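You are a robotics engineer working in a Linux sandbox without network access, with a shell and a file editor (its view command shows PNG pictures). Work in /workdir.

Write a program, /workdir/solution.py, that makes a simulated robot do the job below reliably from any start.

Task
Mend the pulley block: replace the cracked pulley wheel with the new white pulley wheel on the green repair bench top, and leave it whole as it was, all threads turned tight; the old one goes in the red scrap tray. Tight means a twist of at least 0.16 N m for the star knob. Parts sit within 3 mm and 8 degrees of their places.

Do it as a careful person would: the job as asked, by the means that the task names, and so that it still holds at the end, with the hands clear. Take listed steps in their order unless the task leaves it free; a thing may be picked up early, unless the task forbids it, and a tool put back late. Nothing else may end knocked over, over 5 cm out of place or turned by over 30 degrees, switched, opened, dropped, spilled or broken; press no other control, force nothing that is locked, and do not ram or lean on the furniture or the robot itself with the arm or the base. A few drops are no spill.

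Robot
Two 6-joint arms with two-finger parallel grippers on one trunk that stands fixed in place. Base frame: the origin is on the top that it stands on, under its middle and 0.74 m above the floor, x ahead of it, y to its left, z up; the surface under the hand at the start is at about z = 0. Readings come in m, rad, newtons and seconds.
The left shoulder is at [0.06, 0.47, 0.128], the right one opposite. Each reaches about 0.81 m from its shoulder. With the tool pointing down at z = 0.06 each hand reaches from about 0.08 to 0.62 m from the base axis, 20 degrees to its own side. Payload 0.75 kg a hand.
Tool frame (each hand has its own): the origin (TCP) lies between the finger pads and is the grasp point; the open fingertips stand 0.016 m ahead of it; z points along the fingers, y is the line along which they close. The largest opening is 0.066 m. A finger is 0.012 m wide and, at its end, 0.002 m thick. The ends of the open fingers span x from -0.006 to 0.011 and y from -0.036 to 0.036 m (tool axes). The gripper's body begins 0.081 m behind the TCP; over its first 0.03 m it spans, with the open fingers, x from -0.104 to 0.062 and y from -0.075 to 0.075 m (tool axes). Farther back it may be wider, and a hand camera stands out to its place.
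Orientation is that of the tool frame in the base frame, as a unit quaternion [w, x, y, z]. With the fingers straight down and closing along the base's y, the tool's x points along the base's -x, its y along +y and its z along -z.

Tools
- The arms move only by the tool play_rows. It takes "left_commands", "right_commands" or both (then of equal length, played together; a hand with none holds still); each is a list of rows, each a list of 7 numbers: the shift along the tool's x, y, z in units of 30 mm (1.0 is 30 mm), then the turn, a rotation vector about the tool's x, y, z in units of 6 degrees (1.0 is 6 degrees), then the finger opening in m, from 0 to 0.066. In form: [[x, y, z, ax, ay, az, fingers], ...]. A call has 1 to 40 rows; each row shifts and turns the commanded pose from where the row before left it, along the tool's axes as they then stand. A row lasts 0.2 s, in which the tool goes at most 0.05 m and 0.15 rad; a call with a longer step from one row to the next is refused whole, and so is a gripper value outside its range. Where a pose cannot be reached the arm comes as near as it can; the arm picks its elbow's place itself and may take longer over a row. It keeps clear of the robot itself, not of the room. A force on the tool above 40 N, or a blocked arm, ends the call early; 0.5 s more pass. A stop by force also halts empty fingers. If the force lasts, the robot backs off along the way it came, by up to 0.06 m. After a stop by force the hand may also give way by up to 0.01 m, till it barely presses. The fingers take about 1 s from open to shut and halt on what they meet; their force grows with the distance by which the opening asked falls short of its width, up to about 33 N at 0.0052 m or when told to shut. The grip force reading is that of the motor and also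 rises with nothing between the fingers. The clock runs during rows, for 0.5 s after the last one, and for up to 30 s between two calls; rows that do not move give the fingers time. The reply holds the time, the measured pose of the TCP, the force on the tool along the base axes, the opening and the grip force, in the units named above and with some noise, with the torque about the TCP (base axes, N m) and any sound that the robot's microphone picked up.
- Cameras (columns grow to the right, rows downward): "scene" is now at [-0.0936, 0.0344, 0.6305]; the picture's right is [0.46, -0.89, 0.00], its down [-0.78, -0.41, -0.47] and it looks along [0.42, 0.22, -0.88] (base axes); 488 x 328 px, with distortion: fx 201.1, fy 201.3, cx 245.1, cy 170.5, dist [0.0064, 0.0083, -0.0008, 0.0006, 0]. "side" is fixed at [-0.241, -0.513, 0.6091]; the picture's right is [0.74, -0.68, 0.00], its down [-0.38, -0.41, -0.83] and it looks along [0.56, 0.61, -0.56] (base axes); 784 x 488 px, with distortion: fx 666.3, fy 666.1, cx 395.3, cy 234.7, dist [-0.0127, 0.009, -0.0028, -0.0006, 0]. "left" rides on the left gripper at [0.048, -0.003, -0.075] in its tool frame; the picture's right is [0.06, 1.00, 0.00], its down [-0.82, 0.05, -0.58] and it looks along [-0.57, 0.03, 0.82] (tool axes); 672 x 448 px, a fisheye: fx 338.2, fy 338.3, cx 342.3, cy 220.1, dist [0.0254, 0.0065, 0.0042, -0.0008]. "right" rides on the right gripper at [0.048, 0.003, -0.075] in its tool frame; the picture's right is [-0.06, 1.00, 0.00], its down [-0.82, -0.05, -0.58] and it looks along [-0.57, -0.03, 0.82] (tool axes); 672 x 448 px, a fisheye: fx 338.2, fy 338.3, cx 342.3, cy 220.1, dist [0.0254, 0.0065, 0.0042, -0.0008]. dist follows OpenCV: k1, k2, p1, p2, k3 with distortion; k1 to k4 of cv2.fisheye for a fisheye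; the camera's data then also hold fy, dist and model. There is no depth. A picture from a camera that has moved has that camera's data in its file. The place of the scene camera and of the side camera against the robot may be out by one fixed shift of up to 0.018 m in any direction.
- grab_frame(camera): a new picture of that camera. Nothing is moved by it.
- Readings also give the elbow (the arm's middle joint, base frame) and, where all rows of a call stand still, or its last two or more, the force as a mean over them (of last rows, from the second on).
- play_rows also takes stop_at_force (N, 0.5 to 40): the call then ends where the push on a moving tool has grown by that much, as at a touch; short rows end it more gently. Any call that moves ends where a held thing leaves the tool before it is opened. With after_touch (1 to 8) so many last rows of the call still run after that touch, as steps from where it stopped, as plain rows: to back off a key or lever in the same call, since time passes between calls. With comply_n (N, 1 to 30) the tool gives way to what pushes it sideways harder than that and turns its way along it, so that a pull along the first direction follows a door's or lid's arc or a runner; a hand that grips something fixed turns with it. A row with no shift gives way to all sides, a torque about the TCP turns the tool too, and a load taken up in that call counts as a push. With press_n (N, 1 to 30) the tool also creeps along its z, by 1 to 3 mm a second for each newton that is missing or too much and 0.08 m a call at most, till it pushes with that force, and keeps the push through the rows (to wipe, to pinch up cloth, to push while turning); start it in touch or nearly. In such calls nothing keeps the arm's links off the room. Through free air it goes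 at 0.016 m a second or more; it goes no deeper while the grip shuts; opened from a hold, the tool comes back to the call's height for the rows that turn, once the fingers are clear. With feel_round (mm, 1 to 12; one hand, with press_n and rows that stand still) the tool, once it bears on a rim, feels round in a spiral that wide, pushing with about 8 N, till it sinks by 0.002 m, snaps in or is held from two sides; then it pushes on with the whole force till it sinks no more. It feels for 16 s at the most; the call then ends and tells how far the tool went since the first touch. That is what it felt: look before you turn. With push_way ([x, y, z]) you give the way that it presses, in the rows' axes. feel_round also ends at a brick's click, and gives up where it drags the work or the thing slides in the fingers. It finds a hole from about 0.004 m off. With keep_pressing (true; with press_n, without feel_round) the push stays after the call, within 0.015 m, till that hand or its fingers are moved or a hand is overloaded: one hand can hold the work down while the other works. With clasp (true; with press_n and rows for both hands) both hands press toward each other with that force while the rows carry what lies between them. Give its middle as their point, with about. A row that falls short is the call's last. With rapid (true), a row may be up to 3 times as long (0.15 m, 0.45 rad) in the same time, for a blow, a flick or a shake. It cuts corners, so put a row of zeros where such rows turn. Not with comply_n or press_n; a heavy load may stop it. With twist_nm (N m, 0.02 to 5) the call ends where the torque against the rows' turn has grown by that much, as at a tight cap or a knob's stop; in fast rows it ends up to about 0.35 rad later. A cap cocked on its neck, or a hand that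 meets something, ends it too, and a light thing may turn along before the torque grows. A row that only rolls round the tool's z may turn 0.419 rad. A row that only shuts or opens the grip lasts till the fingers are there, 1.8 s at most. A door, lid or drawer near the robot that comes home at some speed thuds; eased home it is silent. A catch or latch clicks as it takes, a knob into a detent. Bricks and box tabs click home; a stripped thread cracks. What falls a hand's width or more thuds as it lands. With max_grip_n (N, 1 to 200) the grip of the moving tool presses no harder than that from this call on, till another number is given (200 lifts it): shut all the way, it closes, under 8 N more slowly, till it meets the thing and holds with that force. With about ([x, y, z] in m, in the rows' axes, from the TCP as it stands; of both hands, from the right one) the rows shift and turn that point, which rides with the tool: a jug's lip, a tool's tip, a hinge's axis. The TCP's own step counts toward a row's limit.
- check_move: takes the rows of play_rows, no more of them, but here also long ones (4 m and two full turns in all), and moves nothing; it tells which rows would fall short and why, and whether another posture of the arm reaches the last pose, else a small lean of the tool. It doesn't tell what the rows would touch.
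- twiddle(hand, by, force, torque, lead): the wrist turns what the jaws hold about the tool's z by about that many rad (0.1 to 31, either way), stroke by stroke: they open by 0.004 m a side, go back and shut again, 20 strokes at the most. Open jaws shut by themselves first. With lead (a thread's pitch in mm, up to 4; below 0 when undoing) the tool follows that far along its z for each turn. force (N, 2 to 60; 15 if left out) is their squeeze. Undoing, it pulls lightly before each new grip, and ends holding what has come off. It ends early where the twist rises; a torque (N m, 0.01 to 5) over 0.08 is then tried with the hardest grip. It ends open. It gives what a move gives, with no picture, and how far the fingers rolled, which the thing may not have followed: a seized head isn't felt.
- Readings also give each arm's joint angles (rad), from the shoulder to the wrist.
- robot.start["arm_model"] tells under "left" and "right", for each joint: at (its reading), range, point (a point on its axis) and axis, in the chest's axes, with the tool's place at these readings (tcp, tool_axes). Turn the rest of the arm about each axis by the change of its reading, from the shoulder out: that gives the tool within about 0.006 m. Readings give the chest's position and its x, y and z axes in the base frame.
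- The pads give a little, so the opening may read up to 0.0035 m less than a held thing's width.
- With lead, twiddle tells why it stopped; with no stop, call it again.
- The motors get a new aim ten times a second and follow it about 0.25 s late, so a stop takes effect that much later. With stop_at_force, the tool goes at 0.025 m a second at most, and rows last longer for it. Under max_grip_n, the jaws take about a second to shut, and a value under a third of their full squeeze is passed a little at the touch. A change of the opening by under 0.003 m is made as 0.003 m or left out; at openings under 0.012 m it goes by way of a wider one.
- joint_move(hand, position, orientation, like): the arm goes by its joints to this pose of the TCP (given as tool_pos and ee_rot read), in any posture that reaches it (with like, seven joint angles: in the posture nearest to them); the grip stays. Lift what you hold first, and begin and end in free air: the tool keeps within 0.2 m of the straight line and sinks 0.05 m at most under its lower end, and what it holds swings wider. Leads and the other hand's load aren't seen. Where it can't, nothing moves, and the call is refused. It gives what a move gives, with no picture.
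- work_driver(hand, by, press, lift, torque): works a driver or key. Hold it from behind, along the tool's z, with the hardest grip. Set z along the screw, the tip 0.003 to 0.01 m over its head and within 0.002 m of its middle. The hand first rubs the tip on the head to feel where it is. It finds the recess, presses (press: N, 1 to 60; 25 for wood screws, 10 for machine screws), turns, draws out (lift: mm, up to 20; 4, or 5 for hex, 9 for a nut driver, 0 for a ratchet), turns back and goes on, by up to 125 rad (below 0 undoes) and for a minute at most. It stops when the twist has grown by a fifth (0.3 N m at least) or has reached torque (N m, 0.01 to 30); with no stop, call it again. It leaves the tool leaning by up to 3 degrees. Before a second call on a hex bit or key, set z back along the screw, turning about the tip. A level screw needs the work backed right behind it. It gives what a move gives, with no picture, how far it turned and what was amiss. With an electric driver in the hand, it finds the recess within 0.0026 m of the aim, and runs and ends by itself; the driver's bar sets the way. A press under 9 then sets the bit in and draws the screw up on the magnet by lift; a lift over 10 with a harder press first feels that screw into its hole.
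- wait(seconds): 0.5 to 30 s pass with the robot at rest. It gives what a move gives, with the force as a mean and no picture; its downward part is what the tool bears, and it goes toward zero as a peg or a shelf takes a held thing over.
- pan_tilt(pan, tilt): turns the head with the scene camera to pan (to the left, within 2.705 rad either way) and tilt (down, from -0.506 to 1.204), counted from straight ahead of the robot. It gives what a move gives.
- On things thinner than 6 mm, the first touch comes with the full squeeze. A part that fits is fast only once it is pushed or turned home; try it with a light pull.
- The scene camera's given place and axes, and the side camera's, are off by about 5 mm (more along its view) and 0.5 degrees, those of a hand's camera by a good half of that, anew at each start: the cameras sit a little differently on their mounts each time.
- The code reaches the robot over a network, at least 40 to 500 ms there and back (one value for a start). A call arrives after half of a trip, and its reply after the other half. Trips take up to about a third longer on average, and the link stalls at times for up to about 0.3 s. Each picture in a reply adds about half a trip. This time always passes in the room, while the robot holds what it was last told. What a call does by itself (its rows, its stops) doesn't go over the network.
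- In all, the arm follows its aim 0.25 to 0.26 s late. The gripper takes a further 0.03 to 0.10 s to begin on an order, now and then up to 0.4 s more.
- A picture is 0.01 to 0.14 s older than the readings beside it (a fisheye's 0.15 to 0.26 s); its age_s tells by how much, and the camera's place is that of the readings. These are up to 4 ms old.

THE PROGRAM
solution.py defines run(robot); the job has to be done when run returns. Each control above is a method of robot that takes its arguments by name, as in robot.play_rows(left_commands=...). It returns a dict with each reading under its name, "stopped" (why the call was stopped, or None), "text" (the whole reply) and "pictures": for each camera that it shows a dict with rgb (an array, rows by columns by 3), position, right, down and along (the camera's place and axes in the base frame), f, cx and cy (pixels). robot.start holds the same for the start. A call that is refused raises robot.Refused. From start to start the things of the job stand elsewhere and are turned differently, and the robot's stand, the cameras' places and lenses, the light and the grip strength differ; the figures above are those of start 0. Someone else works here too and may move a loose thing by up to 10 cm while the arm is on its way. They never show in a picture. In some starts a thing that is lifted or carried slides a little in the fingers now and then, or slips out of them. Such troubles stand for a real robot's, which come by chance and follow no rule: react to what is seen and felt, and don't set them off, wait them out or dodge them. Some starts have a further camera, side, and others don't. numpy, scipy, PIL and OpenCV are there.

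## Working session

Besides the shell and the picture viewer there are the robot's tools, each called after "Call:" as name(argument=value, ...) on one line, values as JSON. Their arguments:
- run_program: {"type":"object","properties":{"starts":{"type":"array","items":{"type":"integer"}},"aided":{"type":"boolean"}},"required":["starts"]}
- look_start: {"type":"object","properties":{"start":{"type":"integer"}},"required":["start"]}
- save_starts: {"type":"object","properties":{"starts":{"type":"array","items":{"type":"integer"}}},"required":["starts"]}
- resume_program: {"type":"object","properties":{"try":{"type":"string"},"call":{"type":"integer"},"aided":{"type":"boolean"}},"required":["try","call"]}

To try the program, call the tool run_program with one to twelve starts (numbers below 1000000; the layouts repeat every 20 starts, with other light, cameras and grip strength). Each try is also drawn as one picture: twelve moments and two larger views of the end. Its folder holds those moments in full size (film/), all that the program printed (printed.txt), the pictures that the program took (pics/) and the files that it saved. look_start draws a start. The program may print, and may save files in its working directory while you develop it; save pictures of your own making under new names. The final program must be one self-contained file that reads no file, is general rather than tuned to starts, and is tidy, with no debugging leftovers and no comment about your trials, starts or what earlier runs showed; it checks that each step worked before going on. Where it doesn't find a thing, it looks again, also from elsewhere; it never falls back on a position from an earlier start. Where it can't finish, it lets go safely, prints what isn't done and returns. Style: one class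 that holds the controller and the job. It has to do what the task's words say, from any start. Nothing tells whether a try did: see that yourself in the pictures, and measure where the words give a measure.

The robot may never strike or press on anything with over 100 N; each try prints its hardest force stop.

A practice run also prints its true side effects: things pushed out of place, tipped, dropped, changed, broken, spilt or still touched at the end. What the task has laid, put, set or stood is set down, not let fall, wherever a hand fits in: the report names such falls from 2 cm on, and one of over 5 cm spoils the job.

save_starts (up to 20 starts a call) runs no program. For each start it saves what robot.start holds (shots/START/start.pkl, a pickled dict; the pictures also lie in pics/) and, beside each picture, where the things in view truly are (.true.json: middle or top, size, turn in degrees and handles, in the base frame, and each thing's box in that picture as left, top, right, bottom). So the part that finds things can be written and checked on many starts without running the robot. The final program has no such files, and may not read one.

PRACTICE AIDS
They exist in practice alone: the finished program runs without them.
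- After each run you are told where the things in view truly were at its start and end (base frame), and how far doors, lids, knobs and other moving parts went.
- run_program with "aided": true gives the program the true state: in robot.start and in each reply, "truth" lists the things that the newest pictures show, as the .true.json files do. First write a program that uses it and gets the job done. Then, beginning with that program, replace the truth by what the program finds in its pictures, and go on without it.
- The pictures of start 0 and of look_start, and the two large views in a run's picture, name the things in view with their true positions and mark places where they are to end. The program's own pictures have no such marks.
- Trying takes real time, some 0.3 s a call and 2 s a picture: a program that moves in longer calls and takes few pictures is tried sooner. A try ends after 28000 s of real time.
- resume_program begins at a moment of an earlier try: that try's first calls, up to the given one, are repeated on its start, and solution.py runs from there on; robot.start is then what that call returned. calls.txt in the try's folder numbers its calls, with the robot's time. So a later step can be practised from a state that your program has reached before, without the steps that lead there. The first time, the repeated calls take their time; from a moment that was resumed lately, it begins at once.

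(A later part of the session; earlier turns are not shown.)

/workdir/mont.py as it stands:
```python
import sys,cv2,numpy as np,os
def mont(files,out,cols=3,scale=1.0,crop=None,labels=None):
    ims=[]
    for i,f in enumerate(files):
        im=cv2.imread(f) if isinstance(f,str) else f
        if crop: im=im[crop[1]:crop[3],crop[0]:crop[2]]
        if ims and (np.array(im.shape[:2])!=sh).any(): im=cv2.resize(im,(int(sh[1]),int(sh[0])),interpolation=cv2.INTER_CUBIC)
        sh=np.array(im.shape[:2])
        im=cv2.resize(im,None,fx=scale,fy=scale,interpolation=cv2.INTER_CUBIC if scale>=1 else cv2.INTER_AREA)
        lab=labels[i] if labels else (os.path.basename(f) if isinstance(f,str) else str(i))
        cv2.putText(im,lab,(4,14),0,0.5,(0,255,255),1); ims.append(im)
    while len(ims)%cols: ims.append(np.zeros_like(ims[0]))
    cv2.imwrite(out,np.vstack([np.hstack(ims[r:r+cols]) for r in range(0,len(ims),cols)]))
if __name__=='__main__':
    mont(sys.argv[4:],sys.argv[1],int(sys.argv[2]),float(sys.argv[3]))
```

```bash
cd /workdir; mkdir -p dev; cat > dev/kin.py <<'E'
import numpy as np
from scipy.spatial.transform import Rotation as Rot
def q2R(q): return Rot.from_quat([q[1],q[2],q[3],q[0]]).as_matrix()
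IDX=[0,1,3,4,5,6]
class Kin:
    def __init__(s,st,h):
        m=st['arm_model'][h]; c=np.array(st['chest position'])
        s.at=np.array(m['at'])[IDX]; s.pt=np.array(m['point'])[IDX]+c; s.ax=np.array(m['axis'])[IDX]; s.ax/=np.linalg.norm(s.ax,axis=1)[:,None]
        s.p=np.array(m['tcp'])+c; s.R=Rot.from_matrix(np.array(m['tool_axes']).T).as_matrix()
    def fk(s,q):
        R=np.eye(3);t=np.zeros(3);A=[];P=[]
        for i in range(6):
            A.append(R@s.ax[i]);P.append(R@s.pt[i]+t)
            Ri=Rot.from_rotvec(s.ax[i]*(q[i]-s.at[i])).as_matrix()
            t=t+R@(s.pt[i]-Ri@s.pt[i]);R=R@Ri
        p=R@s.p+t;A=np.array(A);P=np.array(P)
        return p,R@s.R,np.vstack([np.cross(A,p-P).T,A.T])
    def ik(s,p,R,q):
        q=np.array(q,float)
        for _ in range(8):
            p0,R0,J=s.fk(q); q+=np.linalg.solve(J,np.r_[p-p0,Rot.from_matrix(R@R0.T).as_rotvec()])
        return q
E
cat > /tmp/a.py <<'E'
import sys,pickle; sys.path.insert(0,'/workdir/dev')
from kin import *
np.set_printoptions(precision=1,suppress=True,linewidth=200)
d=pickle.load(open(sys.argv[1],'rb')); st=d['start']
K={h:Kin(st,h) for h in('left','right')}
for e in d['log']:
    if e['kind']!='move' or e['h']!=sys.argv[2]: continue
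    h=e['h'];r=e['r'];q=np.array(r[h+'_joint angles'])[IDX]
    p,R,J=K[h].fk(q); qc=K[h].ik(e['p'],e['R'],q)
    pm=np.array(r[h+'_tool_pos']);qm=K[h].ik(pm,q2R(r[h+'_ee_rot']),q)
    tau=J.T@np.r_[r[h+'_mean force'],r[h+'_ft_torque']]
    print(e['tag'][-1:],e['p']*1000,'e',(pm-e['p'])*1e3,'fk',(p-pm)*1e3,'dq',(qc-q)*1e3,'tau',np.array2string(tau,precision=2))
E
python3 /tmp/a.py runs/003_start0/log.pkl left | head -90
```

```text
 [250.  15. 200.] e [-0.4 -0.2  0.6] fk [-0.3 -0.2 -0.3] dq [-2.6 -1.5  3.4  2.6 -2.6 -5.2] tau [ 0.17  1.    2.4   0.04  1.66 -0.03]
 [250.  15. 150.] e [ 0.5 -1.7 -0.1] fk [0.3 0.3 0.1] dq [-0.6 -6.3 10.3  2.6 -3.7 -7.2] tau [-0.28 -0.89 -1.42 -0.1  -0.69  0.03]
0 [252.  15. 150.] e [-1.5 -1.7 -0.2] fk [ 0.3  0.3 -0.3] dq [-4.3 -4.2  5.1  2.6 -1.6 -6.9] tau [ 0.02  0.1   0.68  0.01  0.5  -0.01]
0 [254.  15. 150.] e [-1.7 -1.  -0.1] fk [ 0.1 -0.2  0.2] dq [-5.1 -1.   1.9  2.6  0.4 -5.6] tau [ 0.2   0.63  1.68  0.07  1.03 -0.03]
0 [256.  15. 150.] e [-2.2 -0.5  0.6] fk [0.3 0.3 0.7] dq [-4.8  2.2  0.5  2.6 -3.4 -6.4] tau [ 0.1   1.02  2.43  0.07  1.55 -0.01]
0 [258.  15. 150.] e [-1.2 -0.3  1.1] fk [ 0.1 -0.1  0.3] dq [-3.5  1.5  2.1  2.6 -2.3 -4.1] tau [0.08 0.6  2.34 0.1  1.65 0.02]
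0 [260.  15. 150.] e [-1.1 -0.4  1.4] fk [-0.4 -0.1  0.6] dq [-4.2  1.8  3.7  2.6 -4.1 -4.7] tau [0.02 0.77 2.38 0.03 1.6  0.01]
0 [262.  15. 150.] e [-0.7  0.6  1.4] fk [ 0.1 -0.2 -0.1] dq [-1.8  3.2 -0.9  2.6 -1.9 -3.4] tau [ 0.15  0.58  1.88  0.07  1.32 -0.  ]
0 [260.  15. 150.] e [1.3 0.5 1.1] fk [ 0.1 -0.1  0.2] dq [ 1.8 -0.2  4.7  2.6 -4.1  0.3] tau [-0.01  0.08  0.76  0.03  0.67 -0.  ]
0 [258.  15. 150.] e [3.3 0.3 1. ] fk [-0.   0.3  0. ] dq [ 5.5 -3.5  9.1  2.6 -6.3  0.9] tau [-0.04 -0.65 -0.78 -0.02 -0.25 -0.01]
0 [256.  15. 150.] e [ 3.  -0.  -0.9] fk [0.3 0.3 0.1] dq [ 5.2 -6.8  8.5  2.6 -4.4  0.6] tau [-0.16 -0.8  -1.56 -0.05 -0.86 -0.  ]
0 [254.  15. 150.] e [ 2.5 -0.5 -2.4] fk [-0.6 -0.2  0.1] dq [  1.9 -10.    8.9   2.6  -3.6  -0.6] tau [-0.25 -0.81 -1.72 -0.09 -0.99 -0.02]
0 [252.  15. 150.] e [ 2.5 -0.8 -3.5] fk [-0.1 -0.3  0.3] dq [  2.7 -13.2  11.1   2.6  -3.6   0.1] tau [-0.19 -0.65 -1.94 -0.08 -1.29 -0.  ]
0 [250.  15. 150.] e [ 2.6 -1.  -3.9] fk [-0.3 -0.  -0.5] dq [  2.4 -16.3  12.3   2.6  -5.7  -0.2] tau [-0.08 -0.78 -2.02 -0.02 -1.26 -0.  ]
0 [248.  15. 150.] e [ 2.8 -1.9 -4.1] fk [0.1 0.3 0.7] dq [  3.1 -17.4  17.4   2.6  -7.7   0.6] tau [-0.05 -0.53 -1.97 -0.01 -1.39  0.01]
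0 [246.  15. 150.] e [ 2.3 -1.1 -6.5] fk [-0.7 -0.2  0.1] dq [  0.9 -20.5  12.5   2.6  -6.6  -1.7] tau [-0.12 -0.32 -2.2  -0.05 -1.66  0.01]
0 [244.  15. 150.] e [ 2.7 -1.6 -7.8] fk [-0.8  0.4 -0.1] dq [  1.7 -23.5  12.4   2.6  -6.6  -0.9] tau [-0.07 -0.41 -2.39 -0.04 -1.79 -0.03]
0 [242.  15. 150.] e [ 2.7 -1.3 -8.9] fk [-0.6 -0.5  0.3] dq [  1.5 -25.5  13.3   2.6  -4.5  -1.1] tau [-0.14 -0.34 -2.38 -0.06 -1.81  0.  ]
0 [240.  15. 150.] e [ 3.  -1.4 -8.6] fk [-0.6 -0.3  0.1] dq [  2.2 -26.5  15.1   2.6  -6.3  -0.3] tau [-0.11 -0.48 -2.71 -0.02 -2.04 -0.02]
0 [238.  15. 150.] e [ 1.6 -1.3 -8.3] fk [ 0.  -0.   0.2] dq [  1.1 -24.4  12.9   2.6  -7.2  -1.5] tau [-0.16 -0.31 -2.59 -0.04 -1.99  0.02]
0 [240.  15. 150.] e [-0.4 -1.5 -8.2] fk [0.  0.2 0.1] dq [ -2.8 -21.5   8.1   2.6  -5.3  -5.3] tau [ 0.2  -0.5  -2.5   0.12 -1.79  0.03]
0 [242.  15. 150.] e [-0.7 -0.8 -8. ] fk [-0.3  0.  -0.1] dq [ -3.5 -18.5   3.3   2.6  -3.5  -6.1] tau [ 0.06  0.43 -0.77  0.04 -0.91  0.01]
0 [244.  15. 150.] e [-0.9 -0.2 -7.7] fk [-0.3  0.1 -0.4] dq [ -3.3 -15.5  -1.6   2.6  -1.6  -5.9] tau [-0.05  1.19  0.98 -0.    0.15  0.02]
0 [246.  15. 150.] e [-1.2  0.2 -6.4] fk [-0.4 -0.3  0.2] dq [ -4.1 -10.5  -3.5   2.6   0.4  -4.7] tau [0.03 1.05 1.25 0.07 0.43 0.03]
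0 [248.  15. 150.] e [-1.  -0.  -5.5] fk [-0.   0.2  0.5] dq [-2.9 -7.4 -4.6  2.6  1.3 -5.4] tau [ 0.14  1.01  1.62  0.06  0.77 -0.02]
0 [250.  15. 150.] e [-1.1  0.2 -3.9] fk [0.5 0.3 0.4] dq [-2.6 -4.3 -4.7  4.6  1.3 -3.2] tau [0.1  1.03 1.83 0.06 0.95 0.02]
1 [250.  17. 150.] e [-0.8 -1.5 -3.8] fk [ 0.2 -0.   0.3] dq [ -4.2 -11.8   7.6   4.6  -3.5  -3.7] tau [-0.03 -0.25 -1.06  0.03 -0.73  0.04]
1 [250.  19. 150.] e [-1.1 -1.9 -6.3] fk [0.8 0.2 0.1] dq [ -3.8 -19.2  10.7   4.6  -6.2  -5.3] tau [ 0.33 -0.45 -2.23  0.14 -1.59  0.01]
1 [250.  21. 150.] e [-0.5 -2.1 -9. ] fk [-0.   0.2  0.6] dq [ -4.3 -22.5   8.6   4.6  -3.8  -4.9] tau [ 0.09 -0.1  -2.48  0.06 -2.    0.02]
1 [250.  23. 150.] e [-0.9 -2.3 -9.6] fk [-0.3  0.1  0.4] dq [ -5.9 -22.7   6.4   4.6  -1.3  -4.5] tau [-0.   -0.32 -2.51 -0.02 -1.93  0.03]
1 [250.  25. 150.] e [-0.3 -1.8 -8.7] fk [ 0.2 -0.  -0. ] dq [ -3.6 -22.9   8.    4.6  -2.8  -4.1] tau [ 0.07 -0.5  -2.68  0.07 -1.93  0.01]
1 [250.  27. 150.] e [-0.9 -2.3 -8.6] fk [0.1 0.1 0. ] dq [ -5.2 -23.    8.5   4.6  -3.2  -5.8] tau [ 0.06 -0.25 -2.5   0.08 -1.88  0.04]
1 [250.  25. 150.] e [-0.9 -0.3 -8.4] fk [ 0.1  0.1 -0.2] dq [ -3.6 -15.9  -3.    4.6   1.2  -4.1] tau [ 0.1   0.95  0.07  0.05 -0.53 -0.02]
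1 [250.  23. 150.] e [-0.5  0.4 -5.2] fk [ 0.2  0.2 -0.1] dq [-1.9 -8.7 -3.6  4.6 -0.3 -2.5] tau [-0.05  1.19  1.63 -0.02  0.67  0.  ]
1 [250.  21. 150.] e [-0.1  1.3 -2.6] fk [ 0.3  0.2 -0.3] dq [-0.3 -1.5 -7.4  4.6  1.2 -0.9] tau [-0.04  0.96  1.96 -0.02  1.06  0.  ]
1 [250.  19. 150.] e [0.8 1.6 0.5] fk [0.2 0.  0.8] dq [ 1.2  5.8 -5.3  4.6  0.8  0.7] tau [0.08 0.81 2.25 0.04 1.41 0.02]
1 [250.  17. 150.] e [1.7 1.5 0.9] fk [-0.   0.4  0.2] dq [ 2.8  4.2 -3.4  4.6 -1.5  0.3] tau [-0.09  0.77  2.41 -0.04  1.58  0.01]
1 [250.  15. 150.] e [0.8 2.  0. ] fk [-0.3 -0.3  0.7] dq [ 0.4  6.7 -8.7  4.6  3.3 -0.2] tau [-0.08  0.94  2.49 -0.05  1.59  0.  ]
1 [250.  13. 150.] e [1.8 0.8 0.6] fk [-0.3  0.5 -0.6] dq [ 2.   1.2 -2.1  4.6 -0.8 -0.6] tau [-0.4   0.98  2.52 -0.12  1.58  0.02]
1 [250.  11. 150.] e [1.1 1.2 0.6] fk [ 0.5  0.5 -0.8] dq [ 2.5  1.8 -3.7  4.6 -0.8 -0.1] tau [-0.18  0.83  2.42 -0.05  1.6   0.  ]
1 [250.   9. 150.] e [1.9 1.  0.1] fk [0.8 0.2 0.5] dq [ 4.   1.5 -0.4  4.6  0.3  1.4] tau [-0.03  0.91  2.4   0.01  1.57  0.  ]
1 [250.   7. 150.] e [1.4 1.3 0. ] fk [-0.1 -0.   0.1] dq [ 1.5  2.3 -3.4  4.6  0.5  1. ] tau [-0.12  0.85  2.47 -0.01  1.67  0.01]
1 [250.   5. 150.] e [0.9 1.8 0.1] fk [ 0.  -0.2  0.3] dq [ 1.1  4.1 -5.6  4.6  0.8 -1.5] tau [ 0.1   0.81  2.47  0.03  1.71 -0.03]
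1 [250.   3. 150.] e [1.8 1.6 0.4] fk [-0.1  0.   0.5] dq [ 2.6  4.1 -3.9  4.6  0.2 -0. ] tau [-0.22  1.14  2.58 -0.05  1.64 -0.01]
1 [250.   5. 150.] e [ 1.7 -0.5  0.4] fk [ 0.   0.1 -0.5] dq [ 1.1 -5.9  9.4  4.6 -5.2 -1.5] tau [-0.03 -0.27 -0.21 -0.   -0.01 -0.  ]
1 [250.   7. 150.] e [ 1.3 -1.6 -2. ] fk [0.  0.2 0.8] dq [ -0.5 -11.7  15.6   4.6  -8.5  -3. ] tau [-0.11 -0.78 -1.65 -0.03 -0.96  0.03]
1 [250.   9. 150.] e [ 0.5 -1.7 -5.7] fk [0.1 0.1 0.3] dq [ -2.  -19.5  14.6   4.6  -8.7  -4.6] tau [ 0.12 -0.3  -2.    0.06 -1.55  0.03]
1 [250.  11. 150.] e [ 0.  -2.  -9.8] fk [ 0.  -0.3 -0.2] dq [ -3.5 -26.2  10.3   4.6  -2.8  -6.1] tau [ 0.07 -0.5  -2.79  0.02 -2.14 -0.  ]
1 [250.  13. 150.] e [-0.3 -2.3 -9.9] fk [-0.3 -0.4 -0.1] dq [ -5.  -26.8  10.9   4.6  -2.8  -5.6] tau [ 0.26 -0.52 -2.67  0.08 -1.98 -0.01]
1 [250.  15. 150.] e [-0.8 -2.4 -9.5] fk [ 0.2  0.3 -0.2] dq [ -4.6 -25.3   9.3   4.6  -3.7  -5.2] tau [ 0.06 -0.4  -2.64  0.04 -2.01  0.03]
2 [250.  15. 152.] e [ -0.4  -2.  -11.2] fk [-0.2 -0.1  0.5] dq [ -4.6 -23.7   3.3   4.6   2.8  -3.2] tau [ 0.12  0.66 -0.84  0.05 -1.18  0.  ]
2 [250.  15. 154.] e [ -0.4  -0.4 -12.4] fk [ 0.2 -0.  -0.3] dq [ -2.6 -24.   -2.9   4.6   2.2  -3.2] tau [ 0.11  1.27  0.2   0.07 -0.56  0.04]
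2 [250.  15. 156.] e [ -0.5  -0.1 -14.1] fk [-0.1  0.6 -0.3] dq [ -2.6 -24.3  -8.1   4.6   2.7  -3.2] tau [ 0.11  1.55  0.71  0.04 -0.31 -0.01]
2 [250.  15. 158.] e [ -0.4  -0.2 -13.2] fk [-0.1  0.4  0.5] dq [ -2.6 -22.5  -5.4   4.6   1.2  -3.2] tau [-0.06  1.52  0.84 -0.04 -0.15  0.02]
2 [250.  15. 160.] e [ -0.5  -0.  -13.5] fk [-0.1  0.5  0. ] dq [ -2.6 -22.7  -7.7   4.6   1.8  -3.2] tau [ 0.08  1.52  0.72  0.05 -0.28  0.02]
2 [250.  15. 162.] e [ -0.2  -0.2 -12.3] fk [-0.1  0.   0.3] dq [ -2.6 -21.8  -4.2   4.6   1.4  -3.2] tau [ 0.22  1.38  0.83  0.08 -0.12 -0.02]
2 [250.  15. 160.] e [-0.2 -0.3 -9.8] fk [-0.1  0.1 -0.2] dq [ -2.6 -21.7   2.3   4.6  -5.2  -3.2] tau [-0.1   0.44 -0.67 -0.03 -0.77  0.01]
2 [250.  15. 158.] e [ 0.3 -1.8 -7.5] fk [-0.1  0.4 -0.6] dq [ -2.6 -21.5   8.6   4.6  -4.8  -3.2] tau [ 0.06 -0.11 -1.61  0.04 -1.29 -0.01]
2 [250.  15. 156.] e [ 0.4 -2.  -6.3] fk [0.  0.1 0.3] dq [ -2.6 -19.3  11.9   4.6  -5.3  -3.2] tau [ 0.11 -0.58 -2.33  0.01 -1.66  0.02]
2 [250.  15. 154.] e [ 0.5 -2.2 -5.5] fk [-0.   0.1  0.3] dq [ -2.6 -19.   14.1   4.6  -6.8  -3.2] tau [ 0.21 -0.71 -2.22  0.04 -1.5  -0.03]
2 [250.  15. 152.] e [ 0.5 -1.9 -6.2] fk [-0.1 -0.   0. ] dq [ -2.6 -18.7  10.3   4.6  -3.2  -3.2] tau [ 0.13 -0.65 -2.34  0.01 -1.61 -0.  ]
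2 [250.  15. 150.] e [ 0.6 -2.1 -4.2] fk [-0.2  0.2 -0.6] dq [ -2.6 -18.3  14.3   4.6  -7.7  -3.2] tau [ 0.14 -0.4  -1.87  0.04 -1.35  0.02]
2 [250.  15. 148.] e [ 0.2 -1.3 -6. ] fk [-0.1  0.2  0.6] dq [ -2.6 -15.9   8.3   4.6  -5.1  -3.2] tau [ 0.03 -0.57 -2.24 -0.03 -1.58 -0.02]
2 [250.  15. 146.] e [ 0.4 -1.4 -4.5] fk [-0.3  0.2 -0.1] dq [ -2.6 -15.4  10.2   4.6  -6.4  -3.2] tau [ 0.16 -0.65 -2.04  0.08 -1.35  0.01]
2 [250.  15. 144.] e [ 0.2 -1.4 -4.3] fk [ 0.  -0.1  0.2] dq [ -2.6 -14.9  11.    4.6  -5.8  -3.2] tau [ 0.14 -0.51 -1.93  0.09 -1.31  0.01]
2 [250.  15. 142.] e [ 0.5 -1.6 -3.8] fk [-0.3  0.2 -0.4] dq [ -2.6 -14.3   9.7   4.6  -5.1  -3.2] tau [ 0.13 -0.72 -2.05  0.08 -1.34  0.01]
2 [250.  15. 140.] e [ 0.5 -1.9 -2.9] fk [-0.2  0.3  0.8] dq [ -2.6 -11.7  12.4   4.6  -6.4  -3.2] tau [-0.01 -0.64 -1.79 -0.01 -1.13 -0.  ]
2 [250.  15. 138.] e [ 0.7 -1.7 -1.9] fk [-0.4 -0.   0.6] dq [ -2.6 -11.   13.9   4.6  -7.6  -3.2] tau [ 0.21 -0.98 -1.95  0.11 -1.11  0.03]
2 [250.  15. 140.] e [ 0.4 -1.2 -4.6] fk [0.6 0.5 0.4] dq [ -0.6 -11.7   5.4   4.6  -1.4  -3.2] tau [ 0.07 -0.45 -1.42 -0.01 -1.01  0.  ]
2 [250.  15. 142.] e [ 0.2 -0.7 -6.4] fk [0.7 0.1 0.2] dq [ -0.6 -12.3  -0.3   4.6   3.9  -3.2] tau [-0.03  0.56  0.06 -0.   -0.35 -0.03]
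2 [250.  15. 144.] e [-0.2  0.6 -8.2] fk [ 0.6 -0.1  0.4] dq [ -0.6 -12.9  -5.    4.6   3.2  -3.2] tau [-0.11  0.97  0.91 -0.02  0.19  0.  ]
2 [250.  15. 146.] e [-0.4  0.6 -8.5] fk [ 0.7  0.4 -0.1] dq [ -0.6 -13.4  -6.8   4.6   2.6  -3.2] tau [0.07 1.07 1.16 0.04 0.3  0.  ]
2 [250.  15. 148.] e [-0.3  0.8 -8.7] fk [0.6 0.  0.2] dq [ -0.6 -13.9  -5.7   4.6   1.9  -3.2] tau [0.01 1.29 1.42 0.02 0.46 0.  ]
2 [250.  15. 150.] e [-0.5  0.9 -9.1] fk [ 0.7  0.3 -0.1] dq [ -0.6 -13.3  -8.7   4.6   3.3  -3.2] tau [-0.11  1.33  1.28 -0.05  0.33  0.01]
 [250. 101. 200.] e [ 0.8 -2.6 -5.3] fk [ 0.4 -0.   0.1] dq [ -2.5 -14.8   3.2   4.5   6.   -5. ] tau [ 0.06 -0.13 -2.08 -0.   -1.59  0.  ]
 [250. 158. 130.] e [ 1.3 -2.4 -2.3] fk [-0.  -0.1  0.2] dq [ -1.9 -16.9  14.4   2.5  -7.3  -4.4] tau [ 0.08  0.03 -1.74 -0.01 -1.09  0.  ]
 [250. 218.  60.] e [ 1.1 -2.1 -0.9] fk [-0.2  0.3  0.2] dq [-1.8 -9.8  9.6  1.4 -4.5 -4.1] tau [-0.04  0.06 -1.67 -0.1  -1.   -0.03]
 [250. 218. 140.] e [-1.   1.3 -6.6] fk [0.3 0.2 0. ] dq [  0.2 -10.1 -11.9   1.4   9.3   1.7] tau [ 0.14  0.83  0.78  0.01 -0.12 -0.01]
 [180. 158. 140.] e [-0.8  2.4 -0.1] fk [0.  0.2 0.2] dq [ -2.2  10.1 -11.4   5.1   3.6  -1.3] tau [0.1  0.5  1.85 0.11 0.87 0.01]
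 [150.  58.  80.] e [ 1.2  2.9 -0.4] fk [0.7 0.2 0.2] dq [ 1.7  5.8 -9.5  9.8  0.5  1.5] tau [-0.12  0.5   2.   -0.1   1.24 -0.04]
 [150.  58. 160.] e [  1.5   0.8 -10.8] fk [0.1 0.  0.4] dq [ -0.3 -16.6 -11.6   9.7  10.    1.8] tau [-0.08  1.19  0.69 -0.08 -0.25  0.  ]
 [220.  58. 160.] e [ 0.   1.2 -1.1] fk [-0.2  0.2  0. ] dq [ -2.6   6.4 -13.    7.7   9.5  -3.5] tau [-0.12  0.52  2.08 -0.08  1.22  0.04]
 [220.  58. 160.] e [-0.2  1.2 -0.4] fk [-0.3  0.  -0.2] dq [-2.6  3.3 -6.9  5.7  2.   0.1] tau [ 0.07  0.56  2.12  0.07  1.25 -0.01]
 [290. 158. 160.] e [-0.1 -2.  -4.6] fk [-0.   0.2 -0.3] dq [ -5.1 -15.5   3.9   4.2  -0.5  -9.1] tau [ 0.07  0.03 -1.94  0.09 -1.25  0.01]
 [250.  58. 160.] e [-1.2  2.3 -1.3] fk [-0.2  0.3 -0.4] dq [ -3.   10.3 -22.5   4.6  11.4   0.5] tau [-0.25  0.43  1.81  0.17  1.13 -0.03]
 [200. 280. 200.] e [ 1.2 -3.5 -1.3] fk [0.1 0.2 0. ] dq [-5.7 -5.7  0.2  2.4 14.7 -3.3] tau [ 0.05 -0.21 -1.5  -0.   -0.95 -0.01]
 [200. 280. 200.] e [ 0.7 -2.6 -1.3] fk [-0.   0.2 -0.3] dq [-5.7 -5.7 -0.8  2.4 10.7 -3.3] tau [ 0.01 -0.05 -0.96 -0.03 -0.75  0.  ]
 [200. 280. 200.] e [ 0.5 -2.5 -1.4] fk [0.1 0.2 0.3] dq [-5.7 -3.7 -0.8  2.4 10.7 -3.3] tau [ 0.1   0.06 -1.1   0.03 -0.68 -0.  ]
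 [200. 280. 200.] e [ 0.4 -2.3 -1.5] fk [ 0.2 -0.   0.4] dq [-5.7 -3.7 -0.8  2.4 10.7 -3.3] tau [ 0.08 -0.1  -1.33  0.03 -0.78  0.  ]
 [200. 280. 200.] e [ 0.7 -1.7 -1.7] fk [ 0.1  0.1 -0. ] dq [-2.7 -3.7 -2.8  1.4 10.7  1.7] tau [ 0.07 -0.03 -1.19 -0.02 -0.72 -0.01]
```

```bash
cd /workdir; python3 -c "
import cv2,numpy as np,pickle
from mont import mont
ims=[]
for s in (0,4,8):
    d=pickle.load(open(f'runs/003_start{s}/log.pkl','rb'))
    P=[e['pic']['rgb'][:,:,::-1].copy() for e in d['log'] if e['kind']=='pic']
    print(len(P))
    ims+=[P[0],P[14],P[28],P[35]]
mont(ims,'view/a.png',4,0.72)
mont([cv2.imread(f'shots/{s}/pics/000_left.png') for s in range(20)],'view/b.png',5,0.5)
"
```

```text
44
44
44
```

View /workdir/view/a.png

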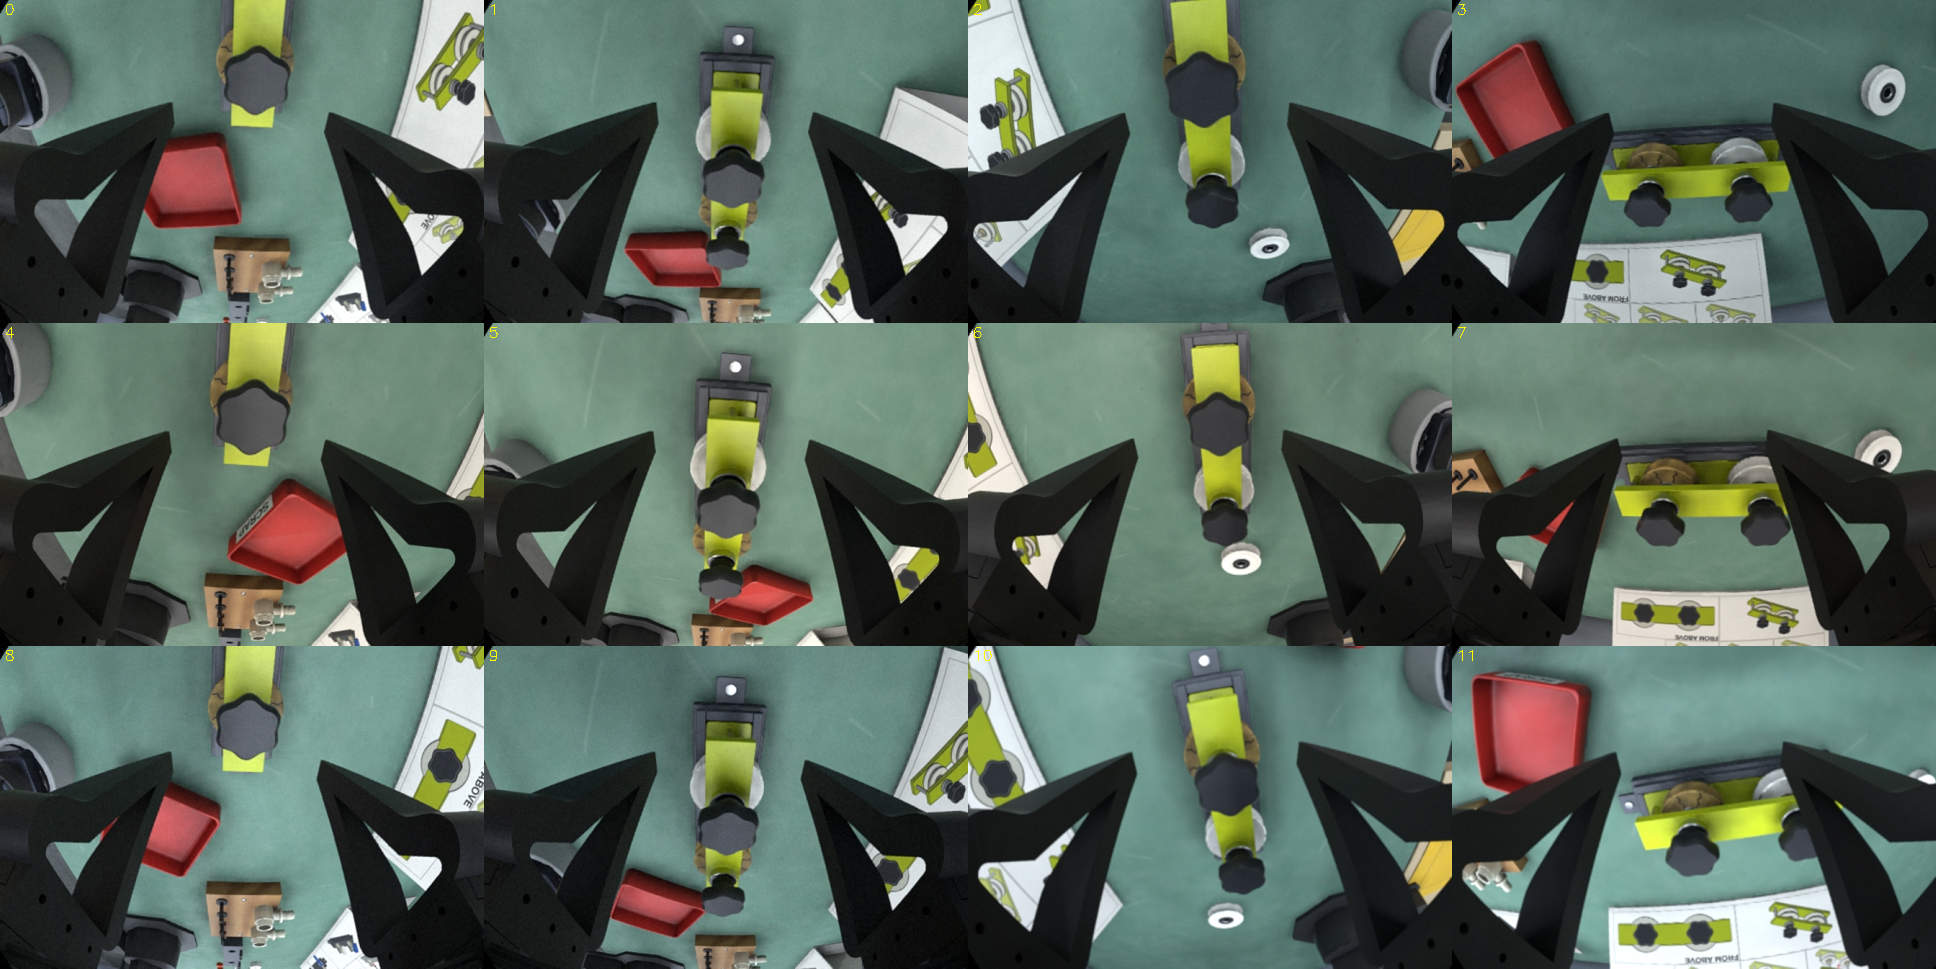

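View /workdir/view/b.png

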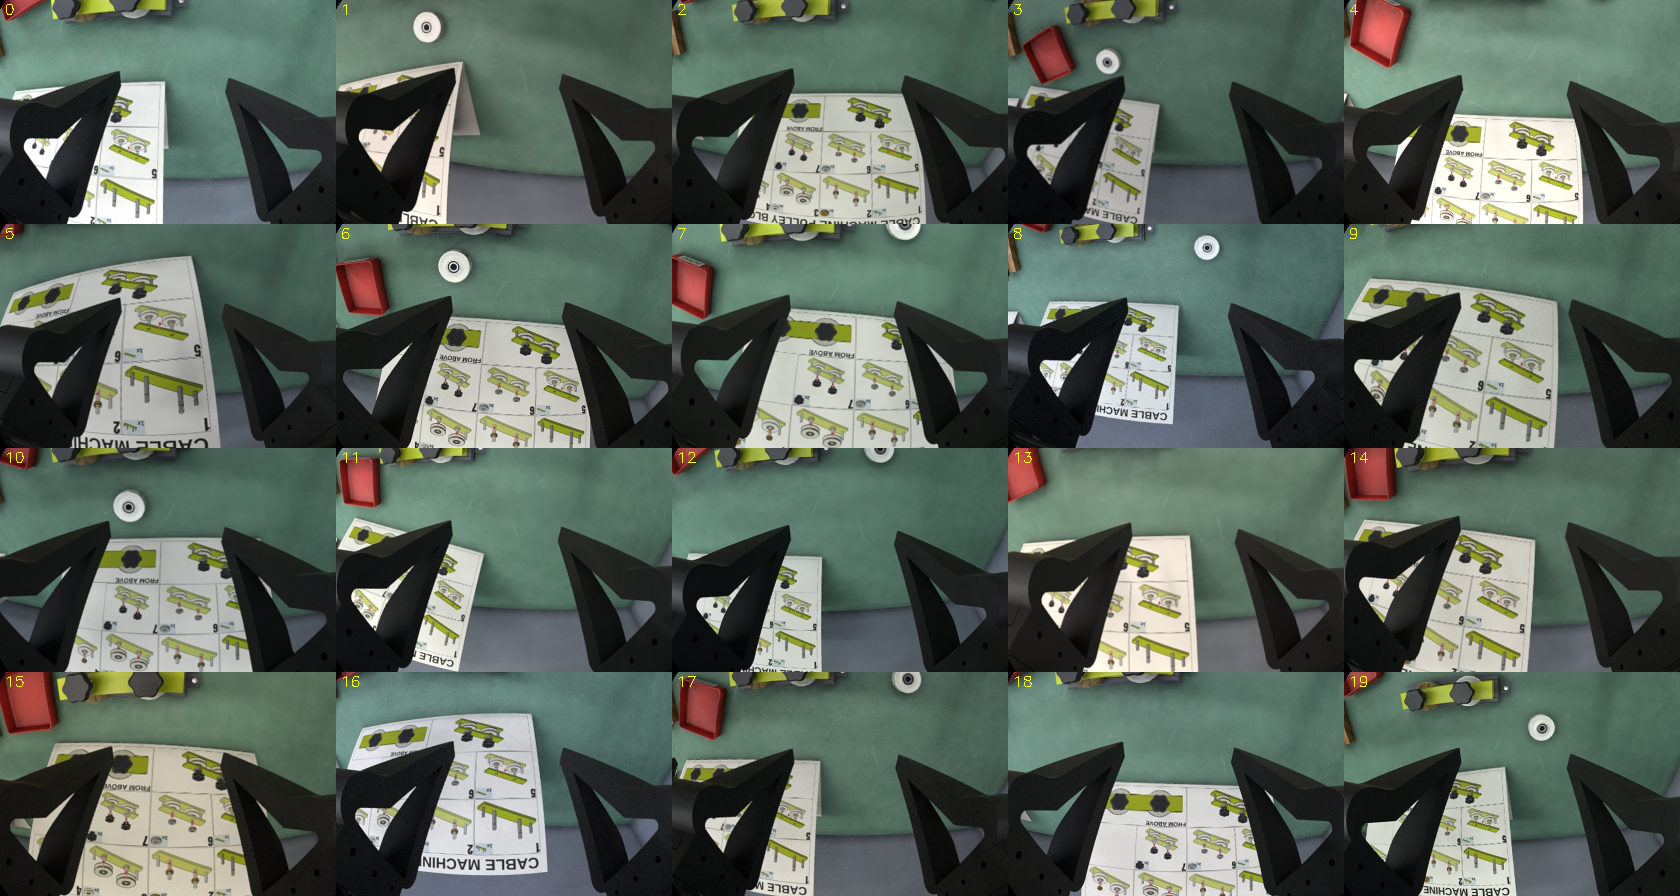

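```bash
cd /workdir; cat > dev/vis.py <<'E'
import numpy as np, cv2
from scipy.spatial.transform import Rotation as Rot
from scipy.ndimage import gaussian_filter1d
def pose(p=(0,0,0),rv=(0,0,0)):
    T=np.eye(4);T[:3,:3]=cv2.Rodrigues(np.array(rv,float))[0];T[:3,3]=p;return T
def apply(T,P): return P@T[:3,:3].T+T[:3,3]
inv=np.linalg.inv
def delta(T): return np.r_[T[:3,3],Rot.from_matrix(T[:3,:3]).as_rotvec()]
def campose(pic):
    T=np.eye(4);T[:3,:3]=Rot.from_matrix(np.array([pic['right'],pic['down'],pic['along']]).T).as_matrix();T[:3,3]=pic['position'];return T
def project(pic,P):
    d=pic['dist']
    if pic['model']=='fisheye':
        r=np.hypot(P[...,0],P[...,1])+1e-12;t=np.arctan2(r,P[...,2]);t2=t*t
        s=t*(1+t2*(d[0]+t2*(d[1]+t2*(d[2]+t2*d[3]))))/r;x,y=P[...,0]*s,P[...,1]*s
    else:
        a,b=P[...,0]/P[...,2],P[...,1]/P[...,2];r2=a*a+b*b;s=1+r2*(d[0]+r2*(d[1]+r2*d[4]))
        x=a*s+2*d[2]*a*b+d[3]*(r2+2*a*a);y=b*s+d[2]*(r2+2*b*b)+2*d[3]*a*b
    return np.stack([pic['f']*x+pic['cx'],pic['fy']*y+pic['cy']],-1)
def rays(pic,uv):
    K=np.array([[pic['f'],0,pic['cx']],[0,pic['fy'],pic['cy']],[0,0,1]]);uv=np.asarray(uv,float).reshape(-1,1,2)
    xy=(cv2.fisheye.undistortPoints if pic['model']=='fisheye' else cv2.undistortPoints)(uv,K,np.array(pic['dist'],float)).reshape(-1,2)
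    D=np.c_[xy,np.ones(len(xy))];return D/np.linalg.norm(D,axis=1)[:,None]
def feat(rgb):
    rgb=np.asarray(rgb,np.float32);S=rgb.mean(-1)+20
    return np.stack([(rgb[...,1]-rgb[...,2])/S,(rgb[...,1]-rgb[...,0])/S,0.35*np.log(S)],-1)
COL=dict(bench=(90,130,115),lime=(140,165,22),cradle=(58,60,70),black=(50,52,58),white=(200,204,204),brown=(130,100,45),brass=(130,90,25),steel=(140,145,145),finger=(24,25,24),red=(180,50,50))
MAT=list(COL);FE=feat(np.array(list(COL.values())))
# solids: dict(name,kind,dims(a,b,z0,z1),mat,T,edges)
def solid(name,kind,a,b,z0,z1,mat,T=None,use=True):
    return dict(name=name,kind=kind,dims=np.array([a,b,z0,z1],float),mat=MAT.index(mat),T=np.eye(4) if T is None else T,use=use)
def cast(solids,o,D):
    with np.errstate(all='ignore'):
        best=np.where(D[:,2]<0,-o[2]/D[:,2],9.);who=np.full(len(D),-1)
        for i,s in enumerate(solids):
            T=s['T'];oo=(o-T[:3,3])@T[:3,:3];d=D@T[:3,:3];a,b,z0,z1=s['dims']
            t0,t1=(z0-oo[2])/d[:,2],(z1-oo[2])/d[:,2];lo,hi=np.minimum(t0,t1),np.maximum(t0,t1)
            if s['kind']=='box':
                for k,h in((0,a),(1,b)):
                    t0,t1=(-h-oo[k])/d[:,k],(h-oo[k])/d[:,k];lo=np.maximum(lo,np.minimum(t0,t1));hi=np.minimum(hi,np.maximum(t0,t1))
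            else:
                A=d[:,0]**2+d[:,1]**2;B=d[:,:2]@oo[:2];C=oo[:2]@oo[:2]
                q=np.sqrt(B*B-A*(C-a*a));lo=np.maximum(lo,(-B-q)/A);hi=np.minimum(hi,(-B+q)/A)
            hit=(lo<hi)&(lo>0)&(lo<best);best=np.where(hit,lo,best);who[hit]=i
    return best,who
def outline(s,o,step=0.002):
    """unit-free description: coefficients C (n,3,4) with local point = C@dims, and tangents"""
    a,b,z0,z1=s['dims'];C=[];Tn=[]
    def add(cx,cy,cz,t):
        n=max(np.size(v) for v in(*cx,*cy,cz));c=np.zeros((n,3,4))
        c[:,0,0],c[:,0,1]=cx;c[:,1,0],c[:,1,1]=cy;c[:,2,2]=1-cz;c[:,2,3]=cz;C.append(c);Tn.append(np.broadcast_to(t,(n,3)))
    def lin(L):
        n=max(1,int((L-0.002)/step));return (np.arange(n)+.5)/n*(1-0.002/L)+0.001/L
    if s['kind']=='box':
        for sg in(-1,1):
            for z in(0,1):
                add((2*lin(2*a)-1,0),(0,sg),z,(1,0,0));add((sg,0),(0,2*lin(2*b)-1),z,(0,1,0))
            if z1-z0>0.005:
                for s2 in(-1,1): add((sg,0),(0,s2),lin(z1-z0),(0,0,1))
    else:
        n=max(16,int(6.28*a/step));ph=np.arange(n)*2*np.pi/n
        for z in(0,1): add((np.cos(ph),0),(np.sin(ph),0),z,np.c_[-np.sin(ph),np.cos(ph),0*ph])
        oo=(o-s['T'][:3,3])@s['T'][:3,:3];r=np.hypot(*oo[:2])
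        if r>1.3*a and z1-z0>0.005:
            for sg in(-1,1):
                f=np.arctan2(oo[1],oo[0])+sg*np.arccos(a/r);add((np.cos(f),0),(np.sin(f),0),lin(z1-z0),(0,0,1))
    return np.concatenate(C),np.concatenate(Tn)
def sample(img,uv):
    sh=uv.shape[:-1];m=uv.reshape(sh[0],-1,2).astype(np.float32)
    return cv2.remap(img,m,None,cv2.INTER_LINEAR,borderMode=cv2.BORDER_REPLICATE).reshape(*sh,-1)
def match(pic,Tc,solids,reach,mask=None):
    o=Tc[:3,3];Ti=inv(Tc);C=[];X=[];Tn=[];I=[]
    for i,s in enumerate(solids):
        if s['use']:
            c,t=outline(s,o);C.append(c);X.append(apply(s['T'],c@s['dims']));Tn.append(t@s['T'][:3,:3].T);I.append(np.full(len(c),i))
    C,X,Tn,I=map(np.concatenate,(C,X,Tn,I))
    uv=project(pic,apply(Ti,X));t=project(pic,apply(Ti,X+1e-4*Tn))-uv;t/=np.linalg.norm(t,axis=1)[:,None]+1e-12;n=t[:,::-1]*[1,-1]
    H,W=pic['rgb'].shape[:2];k=(uv[:,0]>5)&(uv[:,0]<W-6)&(uv[:,1]>5)&(uv[:,1]<H-6)
    C,X,I,uv,t,n=(v[k] for v in(C,X,I,uv,t,n))
    mats=np.array([s['mat'] for s in solids]+[0]);dist=np.linalg.norm(X-o,axis=1)
    offs=np.array([-2.5,-0.3,0.3,2.5]);d,w=cast(solids,o,rays(pic,uv[None]+offs[:,None,None]*n)@Tc[:3,:3].T);d=d.reshape(4,-1);w=w.reshape(4,-1);m=mats[w]
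    own=(w[1:3]==I)&(abs(d[1:3]-dist)<0.003)
    k=own.any(0)&(m[1]!=m[2])&(m[0]==m[1])&(m[2]==m[3])&(d[1:3].min(0)>dist-0.003)
    if mask is not None: k&=~mask[uv[:,1].astype(int),uv[:,0].astype(int)]
    C,X,I,uv,t,n=(v[k] for v in(C,X,I,uv,t,n));m=m[:,k]
    s=np.arange(-reach-4,reach+4.01,0.5);img=pic['rgb'].astype(np.float32)
    prof=sample(img,uv[:,None,None]+s[None,:,None,None]*n[:,None,None]+np.array([-1.5,0,1.5])[None,None,:,None]*t[:,None,None]).mean(2)
    F=feat(prof);e=FE[m[2]]-FE[m[1]];en=np.linalg.norm(e,axis=1)
    g=gaussian_filter1d(np.einsum('nsk,nk->ns',F,e/en[:,None]**2),2.0,axis=1,order=1)*7
    r=np.arange(len(uv))
    bad=np.linalg.norm((np.roll(F,6,1)-FE[m[1]][:,None])*[1,1,.5],axis=2)+np.linalg.norm((np.roll(F,-6,1)-FE[m[2]][:,None])*[1,1,.5],axis=2)
    sc=np.minimum(g,0.8)*np.exp(-0.5*(s/(reach+1))**2)*np.exp(-(bad/0.9)**2)+1e-3*g;sc[:,:8]=sc[:,-8:]=-1
    j=sc.argmax(1);ok=sc[r,j]>0.12
    dc=prof[r,j+5]-prof[r,j-5];G=gaussian_filter1d(np.einsum('nsk,nk->ns',prof,dc),1.5,axis=1,order=1)
    Gw=np.where(abs(np.arange(len(s))-j[:,None])<=4,G,-1e9);j2=Gw.argmax(1);a,b,c=G[r,j2-1],G[r,j2],G[r,j2+1]
    ok&=(b>=a)&(b>=c)
    off=s[j2]+0.25*(a-c)/np.minimum(a-2*b+c,-1e-6)
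    return dict(C=C[ok],X=X[ok],I=I[ok],n=n[ok],uv=(uv+off[:,None]*n)[ok],off=off[ok],m=m[1:3,ok],sign=np.sign(dc.sum(1))[ok],tried=len(uv),alluv=uv)
def fitcam(pic,Tc,solids,reaches=(10,6,3,3),mask=None,sig=(0.02,0.1)):
    T0=Tc
    for reach in reaches:
        M=match(pic,Tc,solids,reach,mask)
        for it in range(4):
            res=lambda T:((project(pic,apply(inv(T),M['X']))-M['uv'])*M['n']).sum(1)
            r=res(Tc);J=np.array([(res(Tc@pose(e[:3],e[3:]))-r)/1e-6 for e in np.eye(6)*1e-6]).T
            w=1/(1+(r/(0.2*reach))**2)/0.5**2/3;P=np.diag(np.repeat(1/np.array(sig)**2,3));Hh=J.T@(J*w[:,None])
            x=-np.linalg.solve(Hh+P,J.T@(w*r)+P@delta(inv(T0)@Tc));Tc=Tc@pose(x[:3],x[3:])
    M['r']=res(Tc);M['H']=Hh
    return Tc,M
def coarse(pic,Tc,solids,mask=None,span=9):
    H,W=pic['rgb'].shape[:2];uv=np.mgrid[2:W:7,2:H:7].reshape(2,-1).T;D=rays(pic,uv);d,w=cast(solids,Tc[:3,3],D@Tc[:3,:3].T)
    hit=(w>=0).reshape(-1,len(range(2,H,7)));near=cv2.dilate(hit.astype(np.uint8),np.ones((5,5))).ravel()>0
    mats=np.array([s['mat'] for s in solids]+[0])[w][near];D=D[near]
    F=cv2.GaussianBlur(feat(pic['rgb']),(0,0),1.5);S=np.exp(-(((F[:,:,None]-FE)/[.25,.18,.25])**2).sum(-1)/2)
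    if mask is not None: S[mask]=0.35
    S=np.pad(S,((1,1),(1,1),(0,0)),constant_values=0.35);best=np.zeros(3)
    for step,n in((span/4,4),(span/12,2)):
        G=best+np.radians(np.mgrid[-n:n+1,-n:n+1,-n:n+1].reshape(3,-1).T*step);R=Rot.from_rotvec(G).as_matrix()
        p=np.rint(project(pic,np.einsum('nj,gjk->gnk',D,R))).astype(int)+1
        sc=S[p[...,1].clip(0,H+1),p[...,0].clip(0,W+1),mats].mean(1);best=G[sc.argmax()]
    return Tc@pose(rv=best)
def draw(pic,Tc,solids,M=None,z=3,box=None):
    im=cv2.resize(pic['rgb'][:,:,::-1],None,fx=z,fy=z,interpolation=cv2.INTER_CUBIC);o=Tc[:3,3]
    for i,s in enumerate(solids):
        c,t=outline(s,o,0.001);X=apply(s['T'],c@s['dims']);dist=np.linalg.norm(X-o,axis=1);d,w=cast(solids,o,(X-o)/dist[:,None])
        for p in project(pic,apply(inv(Tc),X[d>dist-0.0005])): cv2.circle(im,tuple(np.rint((p+.5)*z-.5).astype(int)),1,(255,0,255),-1)
    if M is not None:
        for p in M['uv']: cv2.circle(im,tuple(np.rint((p+.5)*z-.5).astype(int)),1,(0,255,255),-1)
    return im if box is None else im[box[1]*z:box[3]*z,box[0]*z:box[2]*z]
def block(y):
    T=pose((0.25,y,0));S=[solid('base','box',.031,.103,0,.012,'cradle',T),solid('walls','box',.0265,.0985,.012,.018,'cradle',T),solid('axleplate','box',.018,.09,.018,.02,'lime',T),solid('cover','box',.016,.09,.054,.062,'lime',T)]
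    for sg,m in((-1,'brown'),(1,'white')):
        A=T@pose((0,.043*sg,0))
        S+=[solid('tab','box',.012,.012,0,.003,'cradle',T@pose((0,.115*sg,0))),solid('rivet','cyl',.004,0,.003,.0045,'white',T@pose((0,.115*sg,0)),False),solid('post','cyl',.004,0,.02,.054,'steel',T@pose((0,.081*sg,0)),False),
            solid('flangelo','cyl',.0285,0,.0285,.030,m,A),solid('core','cyl',.023,0,.03,.044,m,A,False),solid('flangehi','cyl',.0285,0,.044,.0455,m,A),solid('spacer','cyl',.01,0,.046,.054,'brass',A,False),
            solid('washer','cyl',.013,0,.062,.07,'steel',A,False),solid('hub','cyl',.0105,0,.071,.085,'black',A),solid('head','cyl',.0205,0,.085,.098,'black',A,False)]
    return S
def darkmask(pic):
    g=cv2.GaussianBlur(pic['rgb'].max(2),(0,0),1.5);m=cv2.morphologyEx((g<52).astype(np.uint8),cv2.MORPH_OPEN,np.ones((7,7)))
    n,l=cv2.connectedComponents(m);keep=set(l[300:,:5].ravel())|set(l[300:,-5:].ravel())|set(l[-3:,60:-60].ravel())
    return cv2.dilate(np.isin(l,list(keep-{0})).astype(np.uint8),np.ones((9,9)))>0
E
cat > /tmp/a.py <<'E'
import sys,pickle,time; sys.path[:0]=['/workdir/dev','/workdir']
from vis import *
from mont import mont
np.set_printoptions(precision=1,suppress=True,linewidth=200)
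d=pickle.load(open('runs/003_start0/log.pkl','rb'))
P=[e['pic'] for e in d['log'] if e['kind']=='pic'];S=block(.058);ims=[]
for k in (14,15,18,35):
    pic=P[k];T0=campose(pic);t=time.time();mask=darkmask(pic)
    T=coarse(pic,T0,S,mask);t1=time.time();T,M=fitcam(pic,T,S,mask=mask);print(k,(T[:3,3]-T0[:3,3])*1e3,np.degrees(delta(T@inv(T0))[3:]),len(M['r']),M['tried'],np.median(abs(M['r'])),t1-t,time.time()-t1)
    c=M['uv'].mean(0).astype(int);x0=np.clip(c[0]-150,0,372);y0=np.clip(c[1]-120,0,208)
    ims.append(draw(pic,T,S,M,box=(x0,y0,x0+300,y0+240)))
mont(ims,'view/a.png',2)
E
python3 /tmp/a.py
```

```text
14 [-2.4 -6.2  8.3] [ 0.2  1.  -0.7] 377 387 0.5870262558257372 0.28707003593444824 0.05586862564086914
15 [-3.5  0.4  2.4] [-1.5  0.4 -0.4] 385 436 0.6353188357149023 0.2026655673980713 0.0534358024597168
18 [-4.1  0.4  5.9] [-1.9  1.2 -0.9] 442 465 0.3687690516372854 0.27790069580078125 0.0565340518951416
35 [7.7 4.2 4.3] [1.3 3.5 0.4] 373 379 0.3977568391400919 0.2098391056060791 0.05173754692077637
```

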